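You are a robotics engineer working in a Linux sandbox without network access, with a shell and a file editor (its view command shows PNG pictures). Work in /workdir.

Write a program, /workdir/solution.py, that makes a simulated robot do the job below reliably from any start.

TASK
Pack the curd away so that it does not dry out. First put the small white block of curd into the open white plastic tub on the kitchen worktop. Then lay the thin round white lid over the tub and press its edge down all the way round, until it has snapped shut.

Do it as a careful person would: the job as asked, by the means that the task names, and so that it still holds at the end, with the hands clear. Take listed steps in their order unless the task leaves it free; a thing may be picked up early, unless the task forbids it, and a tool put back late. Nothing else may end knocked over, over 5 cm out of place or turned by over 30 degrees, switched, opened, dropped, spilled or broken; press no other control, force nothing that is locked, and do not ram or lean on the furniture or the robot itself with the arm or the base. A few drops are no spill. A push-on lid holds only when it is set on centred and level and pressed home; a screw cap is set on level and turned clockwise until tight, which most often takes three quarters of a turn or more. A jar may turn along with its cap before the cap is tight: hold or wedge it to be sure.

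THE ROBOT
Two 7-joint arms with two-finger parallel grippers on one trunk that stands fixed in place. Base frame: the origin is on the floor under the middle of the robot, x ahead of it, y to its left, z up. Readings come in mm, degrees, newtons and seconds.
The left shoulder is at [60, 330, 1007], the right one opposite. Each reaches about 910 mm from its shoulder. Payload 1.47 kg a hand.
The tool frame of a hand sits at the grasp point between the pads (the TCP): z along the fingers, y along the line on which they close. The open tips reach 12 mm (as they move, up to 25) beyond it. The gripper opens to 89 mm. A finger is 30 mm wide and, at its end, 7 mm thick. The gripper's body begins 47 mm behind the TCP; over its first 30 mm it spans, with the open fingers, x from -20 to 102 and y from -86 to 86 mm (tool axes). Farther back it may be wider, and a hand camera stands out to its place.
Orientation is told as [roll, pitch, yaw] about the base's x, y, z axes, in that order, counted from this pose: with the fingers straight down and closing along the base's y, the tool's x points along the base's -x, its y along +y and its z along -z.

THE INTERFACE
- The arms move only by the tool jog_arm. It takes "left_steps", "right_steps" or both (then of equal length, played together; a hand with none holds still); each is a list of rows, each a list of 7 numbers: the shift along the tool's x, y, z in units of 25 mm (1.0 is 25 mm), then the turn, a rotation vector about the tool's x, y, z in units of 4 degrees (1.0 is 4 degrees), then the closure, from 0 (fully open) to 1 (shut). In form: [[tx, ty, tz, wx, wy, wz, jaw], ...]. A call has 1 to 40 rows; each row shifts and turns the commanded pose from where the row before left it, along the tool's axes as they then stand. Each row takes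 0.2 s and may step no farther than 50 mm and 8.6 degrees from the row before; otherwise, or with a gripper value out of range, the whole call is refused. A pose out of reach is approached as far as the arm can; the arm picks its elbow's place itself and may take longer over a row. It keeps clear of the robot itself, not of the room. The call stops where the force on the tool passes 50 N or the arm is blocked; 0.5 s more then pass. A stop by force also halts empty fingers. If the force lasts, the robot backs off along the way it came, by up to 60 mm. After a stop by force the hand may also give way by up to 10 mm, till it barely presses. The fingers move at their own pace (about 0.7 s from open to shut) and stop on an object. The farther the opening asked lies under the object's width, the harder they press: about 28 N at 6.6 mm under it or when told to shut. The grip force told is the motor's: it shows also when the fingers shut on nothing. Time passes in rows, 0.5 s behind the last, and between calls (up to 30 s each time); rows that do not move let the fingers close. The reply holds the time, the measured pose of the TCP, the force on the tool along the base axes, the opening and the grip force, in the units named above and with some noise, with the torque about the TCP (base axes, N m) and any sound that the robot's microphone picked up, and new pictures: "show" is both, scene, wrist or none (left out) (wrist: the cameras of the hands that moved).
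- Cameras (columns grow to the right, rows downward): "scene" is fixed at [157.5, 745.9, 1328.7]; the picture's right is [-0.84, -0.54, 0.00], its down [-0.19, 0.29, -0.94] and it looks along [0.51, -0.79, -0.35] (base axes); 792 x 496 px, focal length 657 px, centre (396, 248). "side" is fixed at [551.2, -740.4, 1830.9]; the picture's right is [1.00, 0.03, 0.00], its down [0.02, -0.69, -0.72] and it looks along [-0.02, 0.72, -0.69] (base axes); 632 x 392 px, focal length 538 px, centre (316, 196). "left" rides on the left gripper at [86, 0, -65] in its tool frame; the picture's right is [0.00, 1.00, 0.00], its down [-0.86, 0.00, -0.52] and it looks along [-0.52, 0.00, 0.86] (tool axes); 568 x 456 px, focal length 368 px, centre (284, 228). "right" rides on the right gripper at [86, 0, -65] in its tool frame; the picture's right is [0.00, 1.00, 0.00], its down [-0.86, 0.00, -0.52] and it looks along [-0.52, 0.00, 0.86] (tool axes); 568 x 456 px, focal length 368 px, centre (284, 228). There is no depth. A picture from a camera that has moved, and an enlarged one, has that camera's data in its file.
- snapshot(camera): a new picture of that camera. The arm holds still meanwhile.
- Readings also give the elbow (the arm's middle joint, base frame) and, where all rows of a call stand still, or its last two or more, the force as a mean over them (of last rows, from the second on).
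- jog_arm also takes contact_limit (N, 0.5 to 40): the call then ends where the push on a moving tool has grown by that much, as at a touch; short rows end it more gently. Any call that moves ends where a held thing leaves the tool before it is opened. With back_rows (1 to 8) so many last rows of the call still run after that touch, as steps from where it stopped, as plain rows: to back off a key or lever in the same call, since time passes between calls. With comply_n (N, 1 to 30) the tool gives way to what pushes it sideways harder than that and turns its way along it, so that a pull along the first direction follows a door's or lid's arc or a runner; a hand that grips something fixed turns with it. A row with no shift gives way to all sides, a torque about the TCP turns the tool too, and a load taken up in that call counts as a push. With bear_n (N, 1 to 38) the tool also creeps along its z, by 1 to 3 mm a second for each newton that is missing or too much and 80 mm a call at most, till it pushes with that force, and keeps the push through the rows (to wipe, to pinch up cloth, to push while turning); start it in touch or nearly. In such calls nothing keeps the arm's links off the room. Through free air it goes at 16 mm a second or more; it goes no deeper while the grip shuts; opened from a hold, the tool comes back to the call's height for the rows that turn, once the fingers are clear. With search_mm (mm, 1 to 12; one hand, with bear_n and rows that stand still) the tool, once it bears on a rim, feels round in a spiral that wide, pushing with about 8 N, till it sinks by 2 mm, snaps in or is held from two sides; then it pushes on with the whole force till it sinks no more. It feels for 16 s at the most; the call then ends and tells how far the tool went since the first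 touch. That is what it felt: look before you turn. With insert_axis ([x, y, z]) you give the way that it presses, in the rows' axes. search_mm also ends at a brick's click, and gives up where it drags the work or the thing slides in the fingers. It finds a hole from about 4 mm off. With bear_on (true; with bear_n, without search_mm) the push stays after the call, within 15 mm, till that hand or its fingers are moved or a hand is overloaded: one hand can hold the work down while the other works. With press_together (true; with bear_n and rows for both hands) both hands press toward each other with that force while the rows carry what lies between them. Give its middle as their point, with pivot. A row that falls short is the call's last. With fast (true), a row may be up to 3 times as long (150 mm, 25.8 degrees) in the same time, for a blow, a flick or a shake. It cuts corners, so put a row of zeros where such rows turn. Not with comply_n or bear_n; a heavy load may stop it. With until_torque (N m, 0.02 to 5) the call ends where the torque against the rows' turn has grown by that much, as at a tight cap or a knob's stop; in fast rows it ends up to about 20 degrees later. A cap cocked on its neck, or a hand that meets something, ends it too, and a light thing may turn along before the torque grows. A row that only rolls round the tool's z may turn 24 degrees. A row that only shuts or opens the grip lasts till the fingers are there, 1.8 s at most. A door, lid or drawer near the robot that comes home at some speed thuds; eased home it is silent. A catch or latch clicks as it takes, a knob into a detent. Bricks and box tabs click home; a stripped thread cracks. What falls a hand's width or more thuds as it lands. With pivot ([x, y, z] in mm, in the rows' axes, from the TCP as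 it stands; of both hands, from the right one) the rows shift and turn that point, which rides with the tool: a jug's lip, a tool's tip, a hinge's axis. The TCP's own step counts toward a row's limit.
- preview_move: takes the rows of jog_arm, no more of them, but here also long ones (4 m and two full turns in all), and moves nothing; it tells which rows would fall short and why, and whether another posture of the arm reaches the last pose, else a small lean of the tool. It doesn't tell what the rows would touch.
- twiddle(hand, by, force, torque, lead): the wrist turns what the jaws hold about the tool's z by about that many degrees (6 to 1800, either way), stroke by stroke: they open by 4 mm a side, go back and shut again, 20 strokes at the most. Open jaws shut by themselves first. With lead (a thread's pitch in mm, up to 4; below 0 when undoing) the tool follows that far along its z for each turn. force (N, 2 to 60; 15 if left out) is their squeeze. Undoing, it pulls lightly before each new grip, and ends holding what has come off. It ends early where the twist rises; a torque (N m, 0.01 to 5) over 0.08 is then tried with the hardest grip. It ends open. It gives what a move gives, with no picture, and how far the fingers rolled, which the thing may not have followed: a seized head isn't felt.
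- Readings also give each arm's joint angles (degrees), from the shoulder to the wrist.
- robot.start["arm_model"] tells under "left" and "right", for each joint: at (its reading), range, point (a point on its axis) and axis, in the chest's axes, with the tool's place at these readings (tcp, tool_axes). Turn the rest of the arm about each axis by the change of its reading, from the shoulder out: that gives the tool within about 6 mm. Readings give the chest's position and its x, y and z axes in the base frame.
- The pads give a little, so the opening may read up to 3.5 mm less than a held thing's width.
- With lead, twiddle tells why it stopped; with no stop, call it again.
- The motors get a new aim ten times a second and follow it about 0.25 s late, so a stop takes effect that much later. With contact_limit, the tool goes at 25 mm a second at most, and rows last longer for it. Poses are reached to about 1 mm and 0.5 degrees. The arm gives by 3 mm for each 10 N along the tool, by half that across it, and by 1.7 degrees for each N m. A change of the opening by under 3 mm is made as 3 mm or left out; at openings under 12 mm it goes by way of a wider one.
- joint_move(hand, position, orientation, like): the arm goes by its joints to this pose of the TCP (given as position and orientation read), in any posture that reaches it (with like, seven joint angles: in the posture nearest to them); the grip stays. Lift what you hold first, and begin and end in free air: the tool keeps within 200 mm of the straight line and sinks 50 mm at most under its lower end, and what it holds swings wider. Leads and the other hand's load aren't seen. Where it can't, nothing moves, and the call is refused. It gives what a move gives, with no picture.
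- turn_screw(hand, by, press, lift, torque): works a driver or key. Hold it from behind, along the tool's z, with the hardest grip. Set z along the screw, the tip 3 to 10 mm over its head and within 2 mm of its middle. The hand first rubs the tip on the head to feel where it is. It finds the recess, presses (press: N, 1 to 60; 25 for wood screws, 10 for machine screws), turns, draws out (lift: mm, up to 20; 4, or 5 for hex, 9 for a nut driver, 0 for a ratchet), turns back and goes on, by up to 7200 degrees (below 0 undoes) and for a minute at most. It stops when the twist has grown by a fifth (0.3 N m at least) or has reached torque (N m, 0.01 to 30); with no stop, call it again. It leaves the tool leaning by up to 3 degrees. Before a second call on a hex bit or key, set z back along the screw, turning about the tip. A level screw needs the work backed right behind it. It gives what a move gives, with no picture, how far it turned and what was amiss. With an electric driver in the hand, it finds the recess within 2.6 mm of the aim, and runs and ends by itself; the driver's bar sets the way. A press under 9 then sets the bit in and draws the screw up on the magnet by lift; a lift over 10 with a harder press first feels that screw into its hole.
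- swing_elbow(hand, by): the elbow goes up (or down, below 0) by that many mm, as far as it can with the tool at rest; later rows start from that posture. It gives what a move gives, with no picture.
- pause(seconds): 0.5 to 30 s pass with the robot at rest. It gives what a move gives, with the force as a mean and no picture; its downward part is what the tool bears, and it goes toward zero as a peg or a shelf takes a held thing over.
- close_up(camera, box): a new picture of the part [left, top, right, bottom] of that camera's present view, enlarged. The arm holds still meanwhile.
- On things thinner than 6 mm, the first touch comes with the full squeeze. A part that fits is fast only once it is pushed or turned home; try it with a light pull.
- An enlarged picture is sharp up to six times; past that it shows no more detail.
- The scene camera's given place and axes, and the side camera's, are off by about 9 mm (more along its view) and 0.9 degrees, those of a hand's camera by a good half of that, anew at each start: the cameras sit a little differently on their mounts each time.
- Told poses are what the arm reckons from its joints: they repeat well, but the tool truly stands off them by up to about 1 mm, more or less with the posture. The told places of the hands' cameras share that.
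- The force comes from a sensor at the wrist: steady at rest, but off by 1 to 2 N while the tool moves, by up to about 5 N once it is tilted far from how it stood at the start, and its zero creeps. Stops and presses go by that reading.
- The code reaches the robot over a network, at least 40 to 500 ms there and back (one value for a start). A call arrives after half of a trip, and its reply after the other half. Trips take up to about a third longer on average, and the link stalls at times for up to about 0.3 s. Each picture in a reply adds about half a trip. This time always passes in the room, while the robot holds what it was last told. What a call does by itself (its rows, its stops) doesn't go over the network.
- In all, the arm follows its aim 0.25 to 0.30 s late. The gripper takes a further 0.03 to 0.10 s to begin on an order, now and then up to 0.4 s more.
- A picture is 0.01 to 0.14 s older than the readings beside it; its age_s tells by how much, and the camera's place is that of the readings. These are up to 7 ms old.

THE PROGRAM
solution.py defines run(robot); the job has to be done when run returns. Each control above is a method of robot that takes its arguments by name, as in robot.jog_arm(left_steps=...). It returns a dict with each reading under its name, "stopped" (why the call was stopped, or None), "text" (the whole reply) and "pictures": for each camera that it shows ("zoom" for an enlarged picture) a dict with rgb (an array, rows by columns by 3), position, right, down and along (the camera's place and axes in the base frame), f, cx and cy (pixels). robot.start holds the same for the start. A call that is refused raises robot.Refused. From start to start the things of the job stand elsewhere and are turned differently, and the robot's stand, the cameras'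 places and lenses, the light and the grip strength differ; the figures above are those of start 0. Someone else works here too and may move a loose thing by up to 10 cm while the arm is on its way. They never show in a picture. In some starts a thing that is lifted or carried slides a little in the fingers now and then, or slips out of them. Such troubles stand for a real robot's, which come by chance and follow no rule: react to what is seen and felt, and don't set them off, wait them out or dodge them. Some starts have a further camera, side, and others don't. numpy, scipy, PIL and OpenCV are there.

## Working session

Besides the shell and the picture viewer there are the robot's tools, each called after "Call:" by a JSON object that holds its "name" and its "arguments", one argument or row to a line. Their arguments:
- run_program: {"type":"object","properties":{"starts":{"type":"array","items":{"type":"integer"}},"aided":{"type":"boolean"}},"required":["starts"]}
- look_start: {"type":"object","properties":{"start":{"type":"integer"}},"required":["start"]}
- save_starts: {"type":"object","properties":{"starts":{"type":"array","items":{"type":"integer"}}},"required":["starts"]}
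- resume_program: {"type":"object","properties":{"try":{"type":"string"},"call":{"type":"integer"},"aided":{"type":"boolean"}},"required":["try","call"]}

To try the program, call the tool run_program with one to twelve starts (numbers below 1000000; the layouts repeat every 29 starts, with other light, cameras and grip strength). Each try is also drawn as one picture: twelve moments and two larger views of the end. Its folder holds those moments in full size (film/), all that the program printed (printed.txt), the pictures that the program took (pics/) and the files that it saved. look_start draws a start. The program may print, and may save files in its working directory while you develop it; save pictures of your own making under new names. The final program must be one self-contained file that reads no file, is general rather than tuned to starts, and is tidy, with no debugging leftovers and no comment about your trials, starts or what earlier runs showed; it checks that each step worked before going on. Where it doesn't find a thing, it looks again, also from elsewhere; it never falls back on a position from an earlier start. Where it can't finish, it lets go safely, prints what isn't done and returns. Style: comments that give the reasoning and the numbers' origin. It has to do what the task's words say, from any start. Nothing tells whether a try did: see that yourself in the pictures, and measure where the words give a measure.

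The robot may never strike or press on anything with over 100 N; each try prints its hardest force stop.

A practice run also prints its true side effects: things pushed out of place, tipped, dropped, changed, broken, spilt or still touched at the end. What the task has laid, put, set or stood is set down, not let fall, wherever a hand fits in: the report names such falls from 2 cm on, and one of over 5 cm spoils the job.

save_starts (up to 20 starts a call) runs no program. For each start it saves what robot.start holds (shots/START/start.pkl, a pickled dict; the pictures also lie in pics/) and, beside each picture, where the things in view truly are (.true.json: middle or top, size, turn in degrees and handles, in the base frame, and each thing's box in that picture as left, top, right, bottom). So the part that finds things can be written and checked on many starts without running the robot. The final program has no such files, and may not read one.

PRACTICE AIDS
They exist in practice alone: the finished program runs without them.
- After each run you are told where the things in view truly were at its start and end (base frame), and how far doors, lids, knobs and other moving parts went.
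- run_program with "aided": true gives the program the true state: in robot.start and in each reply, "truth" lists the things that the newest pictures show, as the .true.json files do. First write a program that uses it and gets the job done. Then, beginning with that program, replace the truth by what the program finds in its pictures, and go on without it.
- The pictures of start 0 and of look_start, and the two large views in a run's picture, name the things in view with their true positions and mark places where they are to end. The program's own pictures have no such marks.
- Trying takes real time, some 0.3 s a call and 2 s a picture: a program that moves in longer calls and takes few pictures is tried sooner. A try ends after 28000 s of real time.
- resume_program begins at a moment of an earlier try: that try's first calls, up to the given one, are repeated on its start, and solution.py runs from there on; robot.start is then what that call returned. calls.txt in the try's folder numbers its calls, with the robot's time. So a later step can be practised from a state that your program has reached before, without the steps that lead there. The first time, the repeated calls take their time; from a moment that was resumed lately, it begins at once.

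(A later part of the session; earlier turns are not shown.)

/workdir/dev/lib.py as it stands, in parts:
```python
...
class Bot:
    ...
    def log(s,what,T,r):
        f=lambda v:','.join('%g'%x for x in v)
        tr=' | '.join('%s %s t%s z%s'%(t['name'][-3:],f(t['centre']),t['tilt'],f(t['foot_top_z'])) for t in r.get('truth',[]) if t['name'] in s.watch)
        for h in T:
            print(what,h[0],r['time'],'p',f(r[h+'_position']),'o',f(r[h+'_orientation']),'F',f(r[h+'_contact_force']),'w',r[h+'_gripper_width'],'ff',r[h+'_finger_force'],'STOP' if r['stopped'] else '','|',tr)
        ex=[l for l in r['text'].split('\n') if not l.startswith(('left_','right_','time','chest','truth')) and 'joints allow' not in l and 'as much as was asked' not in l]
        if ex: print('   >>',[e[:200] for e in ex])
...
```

View /workdir/z.png

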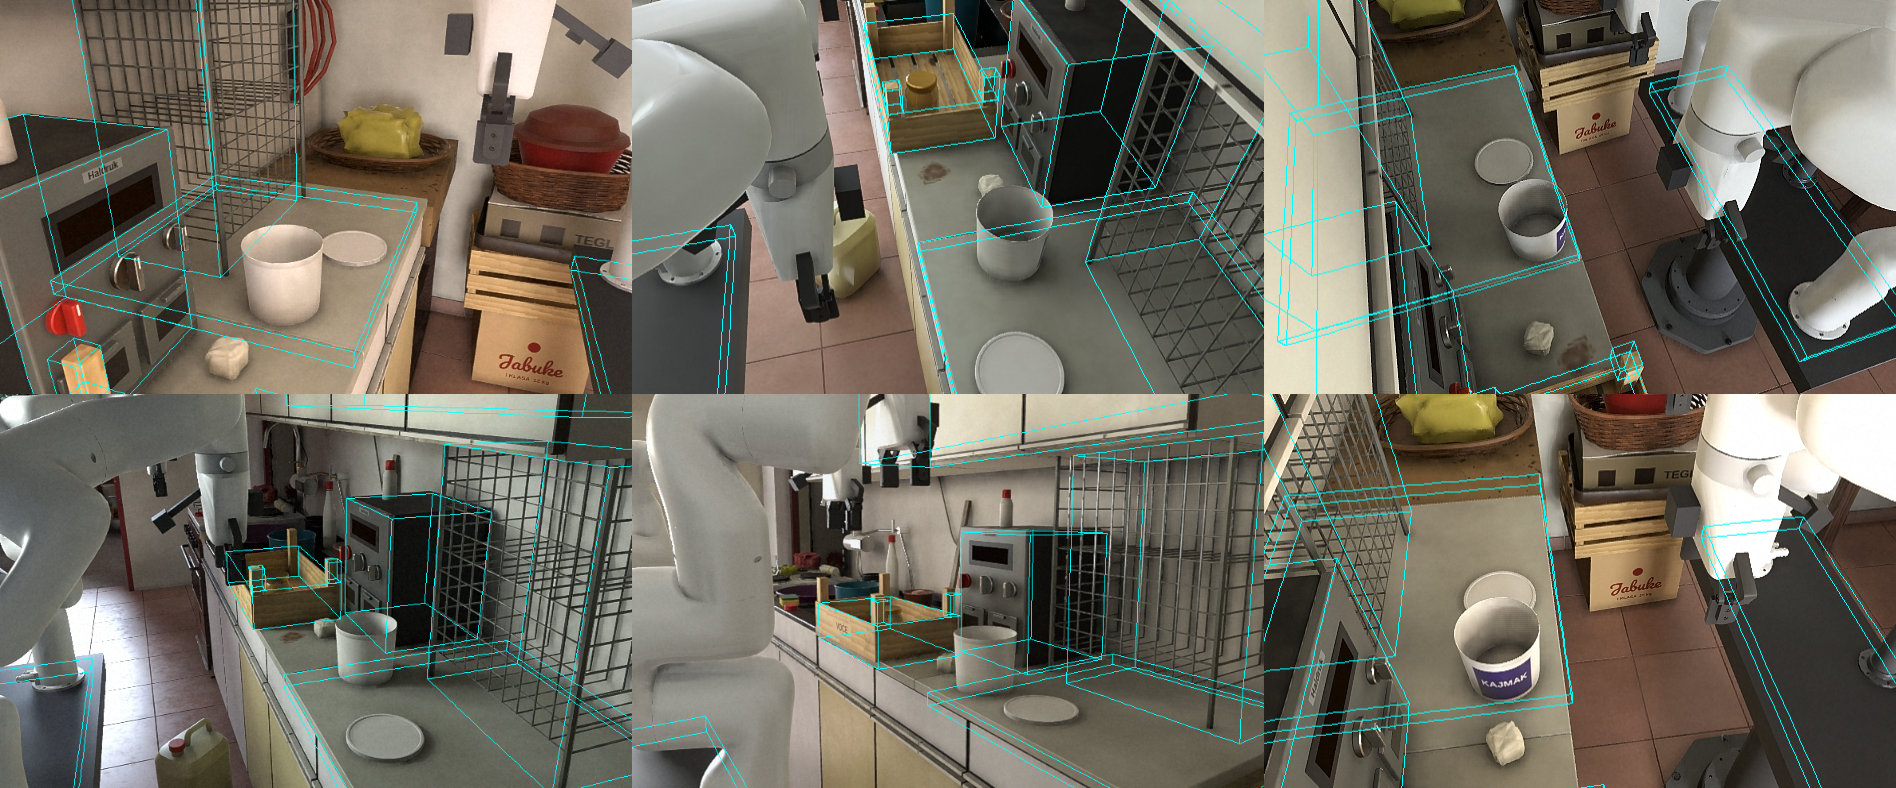

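```bash
cd /workdir/dev; cat > p1_base.py <<'E'
"""Put the curd into the tub, lay the lid on and press it shut.

Plan
  1. Look down on the worktop, find the furniture, tub, lid and curd, and correct the mounts
     of the two hand cameras from several views of a circle of known size.
  2. Take the curd gently by its top and lower it as far into the tub as the hand fits.
  3. The lid is wider than the jaws: draw it over the worktop's edge, pinch it by its faces,
     hook its far edge over the tub's rim and draw the fingers out.
  4. Press across the lid until it snaps, then press its edge down all the way round.
Each step is checked by camera or touch and repeated from a fresh look if it failed.

Units are mm, degrees and newtons, in the base frame unless the tool frame is named.
"""
import itertools

import cv2
import numpy as np
from scipy.optimize import least_squares
from scipy.spatial.transform import Rotation

# Measured sizes of the things.
TOP = 830.0                       # height of the worktop
RIM = TOP + 122.0                 # height of the tub's rim
TUB_FLOOR = TOP + 4.0
TUB_R, TUB_FOOT_R = 67.0, 59.0    # outer radius at the rim and at the foot
LID_R, LID_H = 71.0, 9.7
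LID_SEATED = RIM + 5.0            # the lid's top when its skirt hangs round the rim
CURD_W, CURD_H = 53.5, 40.0       # a lumpy block, 55 by 52 in plan

OPEN = 89.0                       # widest opening of the jaws
CAMERA = np.array([86.0, 0.0, -65.0])              # a hand's camera in the tool frame
CAMERA_AXES = np.array([[0.0, 1.0, 0.0], [-0.8557, 0.0, -0.5176], [-0.5176, 0.0, 0.8557]])
DOWN = np.diag([-1.0, 1.0, -1.0])                  # the tool's axes at orientation [0, 0, 0]
UP = np.array([0.0, 0.0, 1.0])
SIDE = {"left": 1, "right": -1}
OTHER = {"left": "right", "right": "left"}


class Failed(Exception):
    """A step could not be done; the message says why."""


# ---------------------------------------------------------------- geometry

def at(xy, z):
    return np.array([xy[0], xy[1], z], float)


def bearing(degrees):
    """Level unit vector(s) at this angle from the base's x."""
    a = np.radians(degrees)
    return np.stack([np.cos(a), np.sin(a), np.zeros_like(a)], -1)


def turn(vector):
    return Rotation.from_rotvec(vector, degrees=True).as_matrix()


def turn_between(a, b):
    """Rotation vector, in a's axes, that takes the axes a to the axes b."""
    return Rotation.from_matrix(a.T @ b).as_rotvec(degrees=True)


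def distance(a, b):
    """Distance in plan."""
    return float(np.hypot(a[0] - b[0], a[1] - b[1]))


def downward(yaw, lean=0.0, sideways=0.0):
    """Fingers down and the camera on the side opposite to the bearing `yaw`.

    `lean` swings the fingertips toward that bearing and keeps the closing line level;
    `sideways` swings them along the closing line.
    """
    return turn(UP * yaw) @ turn([sideways, 0, 0]) @ turn([0, -lean, 0]) @ DOWN


def level(heading, dip=0.0):
    """Fingers pointing along `heading`, `dip` below level, one over the other; camera on the left."""
    z = bearing(heading) * np.cos(np.radians(dip)) - UP * np.sin(np.radians(dip))
    x = bearing(heading + 90.0)
    return np.column_stack([x, np.cross(z, x), z])


def tip_reach(width):
    """How far the fingertips stand beyond the TCP. They swing on 55 mm links: 12 open, 25 nearly shut."""
    return np.sqrt(55.0 ** 2 - (width / 2 - 9.0) ** 2) - 30.0


def fingertip(axes, width):
    """From the TCP to the middle of the fingertips' lowest edge (a finger is 30 mm wide)."""
    return axes @ [-15.0 * np.clip(axes[2, 0] / 0.05, -1, 1), 0.0, tip_reach(width)]


def hand_balls(width):
    """The hand as balls (x, y, z, radius) in the tool frame, measured from pictures of it."""
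    tip, half = tip_reach(width), width / 2
    knuckle = np.array([48.0 + 0.37 * width, -46.0 - 0.0021 * width ** 2])
    root = np.array([half + 10, tip - 45])
    balls = []
    for s in (-1, 1):
        for x in (-11, 0, 11):
            balls += [(x, s * (half + 4), tip - 4, 4), (x, s * (half + 6), tip - 16, 6),
                      (x, s * (half + 6), tip - 30, 6)]
        balls += [(0, s * y, z, 7) for y, z in np.linspace(root, knuckle, 6)]
        balls += [(0, s * y, z, 8) for y, z in np.linspace(knuckle, (50, -80), 3)]
        balls += [(x, s * y, -57, 10) for x in (-13, 13) for y in (0, 21, 42)]
        balls += [(0, s * 22, -82, 30), (0, s * 17, -118, 35)]
        balls += [(-45, s * 8, z, 14) for z in (-91, -111)]           # box opposite the camera
    balls += [(0, 0, -155, 40), (0, 0, -195, 42)]                     # flange and wrist
    balls += [(45, 0, -113, 7), (58, 0, -104, 7), (71, 0, -96, 7)]    # the camera's strut
    balls += [(92, 0, -74, 22), (100, 0, -84, 20)]                    # the camera
    return np.array(balls, float)


def placed(balls, position, axes):
    return np.column_stack([balls[:, :3] @ axes.T + position, balls[:, 3]])


class Arm:
    """Kinematics of one arm, from the model in robot.start."""

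    def __init__(self, start, hand):
        model = start["arm_model"][hand]
        chest, origin = np.array(start["chest axes"]).T, np.array(start["chest position"])
        self.zero = np.array(model["at"])
        self.low, self.high = np.array(model["range"]).T
        self.points = np.array(model["point"]) @ chest.T + origin
        self.axes = np.array(model["axis"]) @ chest.T
        self.axes /= np.linalg.norm(self.axes, axis=1)[:, None]
        self.tcp = chest @ model["tcp"] + origin
        self.tool = chest @ np.array(model["tool_axes"]).T

    def forward(self, joints):
        """The TCP, the tool's axes, and each joint's point and axis."""
        rotation, shift, points, axes = np.eye(3), np.zeros(3), [], []
        for step, point, axis in zip(turn(self.axes * (joints - self.zero)[:, None]),
                                     self.points, self.axes):
            points.append(rotation @ point + shift)
            axes.append(rotation @ axis)
            shift = shift + rotation @ (point - step @ point)
            rotation = rotation @ step
        return rotation @ self.tcp + shift, rotation @ self.tool, np.array(points), np.array(axes)

    def solve(self, position, axes, seed, relax=0):
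        """Joint angles near `seed` for a pose, or None.

        For the first `relax` rounds the spare freedom lifts the elbow and keeps off the joints' ends.
        """
        joints, low, high = np.array(seed, float), self.low + 6, self.high - 6
        for k in range(relax + 25):
            tcp, tool, points, joint_axes = self.forward(joints)
            error = np.r_[(position - tcp) / 300, np.radians(tool @ turn_between(tool, axes))]
            if k >= relax and np.abs(error).max() < 0.002:
                return joints
            jacobian = np.vstack([np.cross(joint_axes, tcp - points).T / 300, joint_axes.T])
            wish = np.zeros(7)
            if k < relax:
                wish[:3] = 0.3 * np.cross(joint_axes[:3], points[3] - points[:3])[:, 2] / 300
                wish += 0.02 * (np.maximum(low + 15 - joints, 0) - np.maximum(joints - high + 15, 0))
            for _ in range(2):    # a joint that would pass its end is left out on the second go
                inverse = jacobian.T @ np.linalg.inv(jacobian @ jacobian.T + 1e-3 * np.eye(6))
                step = np.degrees(inverse @ (error - jacobian @ wish) + wish)
                stuck = ((joints <= low) & (step < 0)) | ((joints >= high) & (step > 0))
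                if not stuck.any():
                    break
                jacobian[:, stuck], wish[stuck] = 0, 0
            joints = np.clip(joints + step * min(1, 20 / (np.abs(step).max() + 1e-9)), low, high)
        return None

    def postures(self, position, axes):
        """Elbow-up postures for a pose: the wrist unflipped for a downward hand, flipped for a level one."""
        reach = position - self.points[0]
        swing = np.degrees(np.arctan2(reach[1], reach[0])) * np.sign(self.axes[0, 2])
        flat = axes[2, 2] > -0.35
        found = []
        for twist, bend in [(-140, 70), (140, 70)] if flat else [(0, 70)]:
            seed = np.array([swing, 25, 0, 120 if flat else 95, twist, bend, 0], float)
            _, tool, _, joint_axes = self.forward(seed)
            roll = turn_between(tool, axes)[2] * np.sign(joint_axes[6] @ tool[:, 2])
            for last in [roll] if abs(roll) < 130 else [roll, -roll]:
                seed[6] = np.clip(last, -160, 160)
                joints = self.solve(position, axes, seed, relax=20)
                if joints is not None and joints[3] > 28:    # not quite stretched out
                    found.append(joints)
        return found

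    def balls(self, joints):
        """Elbow, forearm and wrist as balls; the radii take in the motors' housings."""
        _, _, points, axes = self.forward(joints)
        elbow, wrist = points[3], points[5]
        kink = wrist - axes[4] * ((wrist - elbow) @ axes[4]) * 0.75
        head = points[6] + axes[6] * ((wrist - points[6]) @ axes[6])
        return np.array([[*elbow, 75], [*wrist, 68], [*head, 55]]
                        + [[*p, 55] for p in np.linspace(kink, wrist, 5)[:-1]])


class Room:
    """What the hands must keep clear of. The robot stands square to the worktop.

    Three landmarks are found in the pictures: the worktop's front edge, the seam between its
    two slabs (the wire rack is fixed to the right slab) and the crate's side (the stereo stands
    behind the crate). The sizes of the furniture are measured from them.
    """

    def __init__(self, edge, seam, crate):
        self.edge, self.seam, self.crate = edge, seam, crate
        self.end = seam - 615          # the worktop's right end
        self.stereo = crate - 240      # the stereo's right side
        self.tub = None
        e, s = edge, self.stereo
        self.worktop = np.array([[e, 2000, -2000, 2000, 0, TOP]], float)
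        self.furniture = np.array([
            [e + 266, 2000, s - 3, s + 283, TOP, 1168],                 # stereo
            [e + 250, 2000, s + 12, s + 268, 865, 965],                 # its cassette flaps
            [e + 240, 2000, s + 20, s + 260, 995, 1045],                # its knobs
            [e + 294, 2000, seam - 523, seam - 113, TOP, 1350],         # wire rack
            [e + 255, 2000, seam - 560, 2000, 1340, 2200],              # wall cupboards
            [e - 12, e + 242, crate, crate + 420, TOP, 942],            # crate
            [e - 12, e + 30, crate, crate + 40, TOP, 1002],             # its corner posts
            [e + 200, e + 242, crate, crate + 40, TOP, 1002],
            [e - 12, e + 242, crate + 380, crate + 420, TOP, 1002],
            [e + 60, e + 120, crate + 90, crate + 170, TOP, 945],       # the jar in it
            [e - 40, 2000, -2000, self.end - 30, 0, 1000],              # side table with baskets
            [-200, 135, -430, 430, 0, 742],                             # the robot's own stand
        ], float)

    def clearance(self, balls, tub=True, worktop=True):
        """Smallest gap between the balls and the room."""
        boxes = np.vstack([self.furniture, self.worktop]) if worktop else self.furniture
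        p, r = balls[:, None, :3], balls[:, 3]
        out = np.maximum(np.maximum(boxes[:, 0::2] - p, p - boxes[:, 1::2]), 0)
        gap = (np.linalg.norm(out, axis=2).min(1) - r).min()
        if tub and self.tub is not None:
            radial = np.maximum(np.hypot(*(balls[:, :2] - self.tub).T) - LID_R, 0)
            gap = min(gap, (np.hypot(radial, np.maximum(balls[:, 2] - LID_SEATED, 0)) - r).min())
        return float(gap)

    def on_worktop(self, x, y):
        """True where the bare worktop is in the open."""
        return ((x > self.edge) & (x < self.edge + 420) & (y > self.end) & (y < self.crate)
                & ((x < self.edge + 266) | (y < self.stereo)))


E
cat > t5.py <<'E'
import pickle,time
exec(open('p1_base.py').read())
np.set_printoptions(precision=0,suppress=True,linewidth=150)
st=pickle.load(open('../shots/6/start.pkl','rb'))
for h in SIDE:
    A=Arm(st,h)
    for p,R in (([590,200*SIDE[h],1130],downward(180,-31)),([700,300,880],downward(0,10)),([700,300,880],downward(20,10)),([700,300,880],downward(-20,10)),([600,100,1080],downward(90,0)),([821,145,910],downward(-13,20)),([485,-100,835],level(0)),([485,-300,835],level(-20)),([740,130,970],level(10,6)),([330,450*SIDE[h],1200],downward(180,-10))):
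        t=time.time(); Q=A.postures(np.array(p,float),R)
        print(h,p,'%.2fs'%(time.time()-t),[(q,A.forward(q)[2][3]) for q in Q])
E
python3 t5.py | sed 's/array//g'
```

```text
left [590, 200, 1130] 0.01s [(([ 17.,  -9.,  -0., 112., -11.,  48.,  22.]), ([  66.,  328., 1305.]))]
left [700, 300, 880] 0.01s [(([ -26.,   36.,   37.,   92.,  -28.,   51., -160.]), ([ 260.,  394., 1219.])), (([ 38.,  40., -46.,  91.,  35.,  53., 162.]), ([ 253.,  225., 1209.]))]
left [700, 300, 880] 0.01s [(([   4.,   31.,   -1.,   92.,   -5.,   48., -153.]), ([ 256.,  316., 1231.])), (([ 55.,  70., -85.,  87.,  72.,  77., 169.]), ([ 263.,  134., 1103.]))]
left [700, 300, 880] 0.01s [(([  9.,  31.,  -9.,  92.,  10.,  48., 156.]), ([ 255.,  308., 1231.])), (([ -45.,   54.,   68.,   89.,  -54.,   63., -169.]), ([ 270.,  473., 1163.]))]
left [600, 100, 1080] 0.00s [(([ 23.,  24.,   0.,  67.,   0.,  89., -67.]), ([ 214.,  264., 1254.]))]
left [821, 145, 910] 0.01s [(([  -2.,   64.,   42.,   44.,  -42.,   63., -166.]), ([ 341.,  306., 1102.])), (([ 31.,  65., -46.,  43.,  45.,  63., 167.]), ([ 320.,  219., 1100.]))]
left [485, -100, 835] 0.01s [(([  62.,   42.,    5.,  115., -114.,   83., -112.]), ([ 168.,  122., 1190.])), (([  -3.,   99.,   71.,  121.,  169.,  121., -167.]), ([349., 294., 944.]))]
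left [485, -300, 835] 0.01s [(([  65.,   58.,    4.,   84., -127.,   67., -122.]), ([ 172.,   79., 1120.])), (([  18.,  101.,   77.,   88.,  169.,   89., -167.]), ([315., 192., 941.]))]
left [740, 130, 970] 0.01s [(([  21.,   28.,    5.,  107., -132.,   50., -124.]), ([ 229.,  262., 1243.])), (([ 80.,  89., -83.,  88., 157.,  -3.,  22.]), ([ 160.,   50., 1008.]))]
left [330, 450, 1200] 0.00s [(([-27., -37.,  -1., 113.,   4.,  95., -27.]), ([ -59.,  272., 1274.]))]
right [590, -200, 1130] 0.00s [(([ 17.,  -9.,  -0., 112., -11.,  48.,  22.]), ([  66., -328., 1305.]))]
right [700, 300, 880] 0.02s []
right [700, 300, 880] 0.02s []
right [700, 300, 880] 0.01s []
right [600, 100, 1080] 0.01s []
right [821, 145, 910] 0.02s []
right [485, -100, 835] 0.01s [(([  44.,   27.,    7.,  148., -130.,   89.,   84.]), ([ 185., -202., 1245.])), (([-37.,  81.,  58., 153., 167., 116.,  25.]), ([ 322., -469., 1028.]))]
right [485, -300, 835] 0.01s [(([  21.,   23.,    9.,  160., -131.,   94.,   90.]), ([ 210., -265., 1256.])), (([-63.,  71.,  53., 164., 165., 118.,  32.]), ([ 227., -568., 1071.]))]
right [740, 130, 970] 0.01s [(([  36.,   48.,    5.,   75., -129.,   39.,   46.]), ([ 261., -179., 1167.])), (([ -1., 111., 109.,  81., 169.,  66., -19.]), ([ 341., -288.,  918.]))]
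right [330, -450, 1200] 0.00s [(([-26., -37.,  -1., 113.,   4.,  95., -26.]), ([ -59., -272., 1274.]))]
```

```bash
cd /workdir/dev; cat > p2_robot.py <<'E'
# ---------------------------------------------------------------- moving

class Hands:
    """The robot's controls as moves to poses, with the latest readings."""

    def __init__(self, robot):
        self.robot = robot
        self.state = dict(robot.start)
        self.arms = {hand: Arm(robot.start, hand) for hand in SIDE}
        self.asked = {hand: self.width(hand) for hand in SIDE}    # the opening last asked for
        self.mount = {hand: np.zeros(6) for hand in SIDE}         # correction of each camera
        self.room = None
        self.snapped = False

    def call(self, control, **arguments):
        reply = getattr(self.robot, control)(**arguments)
        self.state.update(reply)
        self.snapped |= any(line.startswith("heard") and "snap" in line
                            for line in reply["text"].splitlines())
        return reply

    def pose(self, hand):
        angles = self.state[hand + "_orientation"]
        return (np.array(self.state[hand + "_position"], float),
                Rotation.from_euler("xyz", angles, degrees=True).as_matrix() @ DOWN)

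    def joints(self, hand):
        return np.array(self.state[hand + "_joint angles"], float)

    def width(self, hand):
        return self.state[hand + "_gripper_width"]

    def squeeze(self, hand):
        return self.state[hand + "_finger_force"]

    def lift_force(self, hand):
        return self.state[hand + "_contact_force"][2]

    def still(self, hand, count):
        return [[0.0] * 6 + [float(np.clip(1 - self.asked[hand] / OPEN, 0, 1))]] * count

    def jog(self, hand, rows, **options):
        return self.call("jog_arm", **{hand + "_steps": rows}, **options)

    def grip(self, hand, width):
        self.asked[hand] = width
        self.jog(hand, self.still(hand, 3))

    def line(self, hand, position, axes=None, step=30.0, **options):
        """Straight to a pose, `step` mm a row. True if the move was stopped on the way."""
        start, now = self.pose(hand)
        spin = np.zeros(3) if axes is None else turn_between(now, axes)
        count = int(np.clip(np.ceil(max(np.linalg.norm(position - start) / step,
                                        np.linalg.norm(spin) / 7.0)), 1, 39))
        rows, rest = [], self.still(hand, 1)
        for _ in range(count):
            shift = now.T @ (position - start) / count
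            rows.append([*map(float, shift / 25), *map(float, spin / count / 4), rest[0][6]])
            now = now @ turn(spin / count)
        return bool(self.jog(hand, rows + rest, **options)["stopped"])

    def move(self, hand, position, axes=None, step=30.0):
        """A straight move through free air, which has to arrive."""
        for _ in range(2):
            if self.line(hand, position, axes, step):
                break
            if np.linalg.norm(self.pose(hand)[0] - position) < 3:
                return
        raise Failed(f"the {hand} hand did not get where it was sent")

    def shift(self, hand, by, step=15.0, **options):
        return self.line(hand, self.pose(hand)[0] + by, step=step, **options)

    def gap(self, hand, joints, width=None, **what):
        """Smallest gap between the room and the arm with its hand, in this posture."""
        arm = self.arms[hand]
        shape = hand_balls(self.asked[hand] if width is None else width)
        return min(self.room.clearance(placed(shape, *arm.forward(joints)[:2]), **what),
                   self.room.clearance(arm.balls(joints)))

    def posture(self, hand, position, axes, margin=20.0):
        """The posture with the highest elbow that keeps `margin` from the room, or None."""
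        arm = self.arms[hand]
        free = [q for q in arm.postures(position, axes) if self.gap(hand, q) > margin]
        return max(free, key=lambda q: arm.forward(q)[2][3, 2], default=None)

    def transfer(self, hand, joints):
        """To a posture in free air, by the joints; by way of the robot's front if need be."""
        arm = self.arms[hand]

        def drawn_back(q):
            position, axes = arm.forward(q)[:2]
            back = np.array([min(position[0], self.room.edge - 60), position[1], max(position[2], 1130)])
            return arm.solve(back, axes, q)

        def free(a, b):
            least = min(25.0, self.gap(hand, a), self.gap(hand, b)) - 1
            return all(self.gap(hand, q) > least for q in np.linspace(a, b, 25))

        now = self.joints(hand)
        first, last = drawn_back(now), drawn_back(joints)
        for route in ([joints], [first, joints], [last, joints], [first, last, joints]):
            if any(q is None for q in route) or not all(map(free, [self.joints(hand)] + route, route)):
                continue
            try:
                for q in route:
                    position, axes = arm.forward(q)[:2]
                    angles = Rotation.from_matrix(axes @ DOWN).as_euler("xyz", degrees=True)
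                    if self.call("joint_move", hand=hand, position=position.tolist(),
                                 orientation=angles.tolist(), like=q.tolist())["stopped"]:
                        raise Failed(f"the {hand} arm met something on its way")
                return
            except self.robot.Refused:
                continue
        raise Failed(f"no free way for the {hand} arm")

    def park(self, hand):
        """Out of the other hand's way, beside the robot and short of the worktop."""
        position = np.array([400.0, 480.0 * SIDE[hand], 1170.0])
        if np.linalg.norm(self.pose(hand)[0] - position) > 20:
            self.transfer(hand, self.posture(hand, position, downward(180, -20)))

    def picture(self, hand):
        return View(self.call("snapshot", camera=hand)["pictures"][hand], self.mount[hand])


E
cat > p3_vision.py <<'E'
# ---------------------------------------------------------------- seeing

class View:
    """A picture with its camera; `mount` (a shift and a turn in the camera's axes) corrects the told place."""

    def __init__(self, picture, mount):
        self.picture = picture
        told = np.array([picture["right"], picture["down"], picture["along"]], float)
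        self.position = picture["position"] + mount[:3] @ told
        self.axes = turn(mount[3:]).T @ told
        self.f, self.centre = picture["f"], np.array([picture["cx"], picture["cy"]])
        self.rgb = picture["rgb"]

    def pixel(self, points):
        local = (points - self.position) @ self.axes.T
        return self.centre + self.f * local[..., :2] / np.maximum(local[..., 2:], 1.0)

    def on_plane(self, pixels, z):
        rays = np.concatenate([(pixels - self.centre) / self.f, np.ones_like(pixels[..., :1])], -1) @ self.axes
        return self.position + rays * ((z - self.position[2]) / rays[..., 2])[..., None]

    def sample(self, points):
        """Colours (plus 12, to damp the grain in the dark) where a grid of points shows; NaN outside."""
        pixels = (self.pixel(points) - 0.5).astype(np.float32)
        smooth = cv2.GaussianBlur(self.rgb.astype(np.float32), (0, 0), 0.7) + 12
        return cv2.remap(smooth, pixels[..., 0], pixels[..., 1], cv2.INTER_LINEAR, borderValue=(np.nan,) * 3)

    def plan(self, z, xs, ys):
        """The picture as a map of the plane at height z: rows along x, columns along y."""
        x, y = np.meshgrid(xs, ys, indexing="ij")
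        return self.sample(np.stack([x, y, np.full_like(x, z)], -1))


def brightness(colours):
    """On a log scale, so that differences do not depend on the light."""
    return np.log(colours.mean(-1))


class Ring:
    """A level circle found in a view: its centre, the edge points it rests on, and their share of the round."""

    def __init__(self, view, centre, radius, z):
        self.view, self.centre, self.share = view, np.array(centre, float), 0.0
        around = bearing(np.arange(0, 360, 3.0))
        for band in (7.0, 3.0):
            heights = np.full(len(around), float(z))
            if radius == LID_R:    # where the lid's skirt faces the camera, its foot is the outline
                facing = around @ (view.position - at(self.centre, z)) > radius
                heights -= np.where(facing, LID_H, 1.0)
            offsets = np.arange(-band, band + 0.01, 0.25)
            points = at(self.centre, 0) + around[:, None] * (radius + offsets)[:, None]
            points[..., 2] = heights[:, None]
            slope = np.nan_to_num(np.gradient(brightness(view.sample(points)), 0.25, axis=1))
            slope = cv2.GaussianBlur(slope, (0, 0), 1.5, sigmaY=0.5)
            # White things end in a fall of brightness. The tub's rim may instead show as a
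            # rise, 1 mm farther in, against its own shaded inside.
            strength = -slope if radius == LID_R else np.maximum(-slope, 0.6 * slope)
            best, rows = strength.argmax(1), np.arange(len(around))
            good = (strength[rows, best] > 0.015) & (best > 0) & (best < len(offsets) - 1)
            if good.sum() < 20:
                self.share = 0.0
                return
            self.pixels = view.pixel(points[rows, best])[good]
            self.radii = (radius - 1.0 * (slope[rows, best] > 0))[good]
            self.heights = heights[good]
            self.centre = least_squares(lambda c: self.misfit(view, c), self.centre,
                                        loss="cauchy", f_scale=0.7).x
            self.share = float((np.abs(self.misfit(view, self.centre)) < 1.6).sum() / len(around))

    def misfit(self, view, centre):
        return np.hypot(*(view.on_plane(self.pixels, self.heights)[:, :2] - centre).T) - self.radii


def find_ring(view, radius, z, near, within):
    """The best circle of this radius at height z whose centre is within so many mm of `near`."""
    cell, half = 2.0, within + radius + 10
    xs, ys = (np.arange(c - half, c + half, cell) for c in near[:2])
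    image = brightness(view.plan(z - (LID_H / 2 if radius == LID_R else 0), xs, ys))
    gx, gy = (np.nan_to_num(g) for g in np.gradient(image))
    # Every edge votes with its direction, doubled so that its sign does not matter; faint edges vote less.
    slope = gx + 1j * gy
    votes = slope ** 2 / (np.abs(slope) ** 2 + 0.02 ** 2)
    span = np.arange(-int(radius / cell) - 3, int(radius / cell) + 4) * cell
    spoke = span[:, None] + 1j * span[None, :]
    kernel = np.exp(-((np.abs(spoke) - radius) / 2.5) ** 2) * np.exp(2j * np.angle(spoke))
    score = sum(cv2.filter2D(part(votes).astype(np.float32), -1, part(kernel).astype(np.float32),
                             borderType=cv2.BORDER_CONSTANT) for part in (np.real, np.imag))
    score[np.hypot(xs[:, None] - near[0], ys[None, :] - near[1]) > within] = -np.inf
    rings = []
    for _ in range(3):
        i, j = np.unravel_index(score.argmax(), score.shape)
        rings.append(Ring(view, (xs[i], ys[j]), radius, z))
        score[max(i - 3, 0):i + 4, max(j - 3, 0):j + 4] = -np.inf
    return max(rings, key=lambda ring: ring.share)


E
cat > t6.py <<'E'
import pickle,time,json,glob
for f in ('p1_base','p2_robot','p3_vision'): exec(open(f+'.py').read())
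np.set_printoptions(precision=0,suppress=True,linewidth=150)
def tr(s):
    th={}
    for f in glob.glob(f'../shots/{s}/pics/*.true.json'):
        for t in json.load(open(f))['things']: th[t['name']]=t
    return th
for s in range(29):
    P=pickle.load(open(f'../shots/{s}/start.pkl','rb'))['pictures']; th=tr(s); o=[]
    for h in SIDE:
        v=View(P[h],np.zeros(6))
        r=find_ring(v,TUB_R,RIM,(680,0),420); o.append('%s %.2f'%(r.centre-th['cream tub']['centre'][:2],r.share))
    r=find_ring(v,LID_R,TOP+LID_H,(680,0),420)
    print(s,o,r.centre,'%.2f'%r.share)
E
python3 t6.py
```

```text
0 ['[-3. -3.] 0.75', '[-1. -0.] 0.78'] [ 628. -100.] 0.62
1 ['[-121.  375.] 0.26', '[15. -3.] 0.43'] [ 639. -207.] 0.66
2 ['[ 8. -5.] 0.51', '[ 7. -6.] 0.84'] [ 637. -157.] 0.87
3 ['[-2.  3.] 0.95', '[5. 1.] 0.55'] [ 691. -100.] 0.80
4 ['[ 81. 223.] 0.19', '[-4. -2.] 0.47'] [ 623. -107.] 0.88
5 ['[ 5. -1.] 0.56', '[7. 2.] 0.46'] [ 634. -203.] 0.74
6 ['[-16.   0.] 0.53', '[-3.  1.] 0.50'] [625. -98.] 0.57
7 ['[5. 4.] 0.84', '[1. 2.] 0.78'] [ 628. -149.] 0.83
8 ['[ 23. 243.] 0.28', '[ 3. -2.] 0.62'] [ 629. -151.] 0.51
9 ['[-7.  1.] 0.69', '[-0.  2.] 0.92'] [ 628. -150.] 0.78
10 ['[-151.  445.] 0.46', '[10.  6.] 0.59'] [ 685. -295.] 0.97
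11 ['[ 7. -0.] 0.84', '[-10.   1.] 0.51'] [ 617. -193.] 0.40
12 ['[-1. -6.] 0.93', '[-7. -1.] 0.72'] [619. -99.] 0.53
13 ['[ 4. -4.] 0.95', '[2. 3.] 0.72'] [ 634. -201.] 0.91
14 ['[4. 5.] 0.57', '[-8. -3.] 0.62'] [ 620. -200.] 0.51
15 ['[-5.  9.] 0.87', '[-2.  4.] 0.71'] [ 622. -194.] 0.54
16 ['[-2.  4.] 0.60', '[10.  0.] 0.42'] [ 685. -202.] 0.93
17 ['[11. -4.] 0.47', '[-6.  8.] 0.76'] [ 623. -139.] 0.48
18 ['[-3. -6.] 0.87', '[-2.  1.] 0.54'] [ 623. -149.] 0.88
19 ['[-3. -7.] 0.62', '[ 8. -7.] 0.61'] [ 632. -152.] 0.50
20 ['[ 18. 146.] 0.22', '[-14.  -8.] 0.59'] [ 670. -104.] 0.53
21 ['[10.  4.] 0.42', '[-6. -0.] 0.51'] [ 619. -147.] 0.34
22 ['[-4. -2.] 0.93', '[ 4. -6.] 0.54'] [ 632. -247.] 0.43
23 ['[ 1. -7.] 0.88', '[2. 6.] 0.76'] [628. -94.] 0.66
24 ['[ 8. -1.] 0.85', '[ 5. -1.] 0.66'] [ 633. -150.] 0.69
25 ['[ 3. -5.] 0.89', '[ 5. -4.] 0.72'] [ 687. -203.] 0.63
26 ['[-0.  1.] 0.91', '[2. 0.] 0.70'] [ 631. -150.] 0.78
27 ['[-18. 282.] 0.29', '[ 7. -5.] 0.58'] [ 685. -155.] 0.86
28 ['[15. -9.] 0.56', '[-166. -343.] 0.33'] [ 622. -155.] 0.57
```

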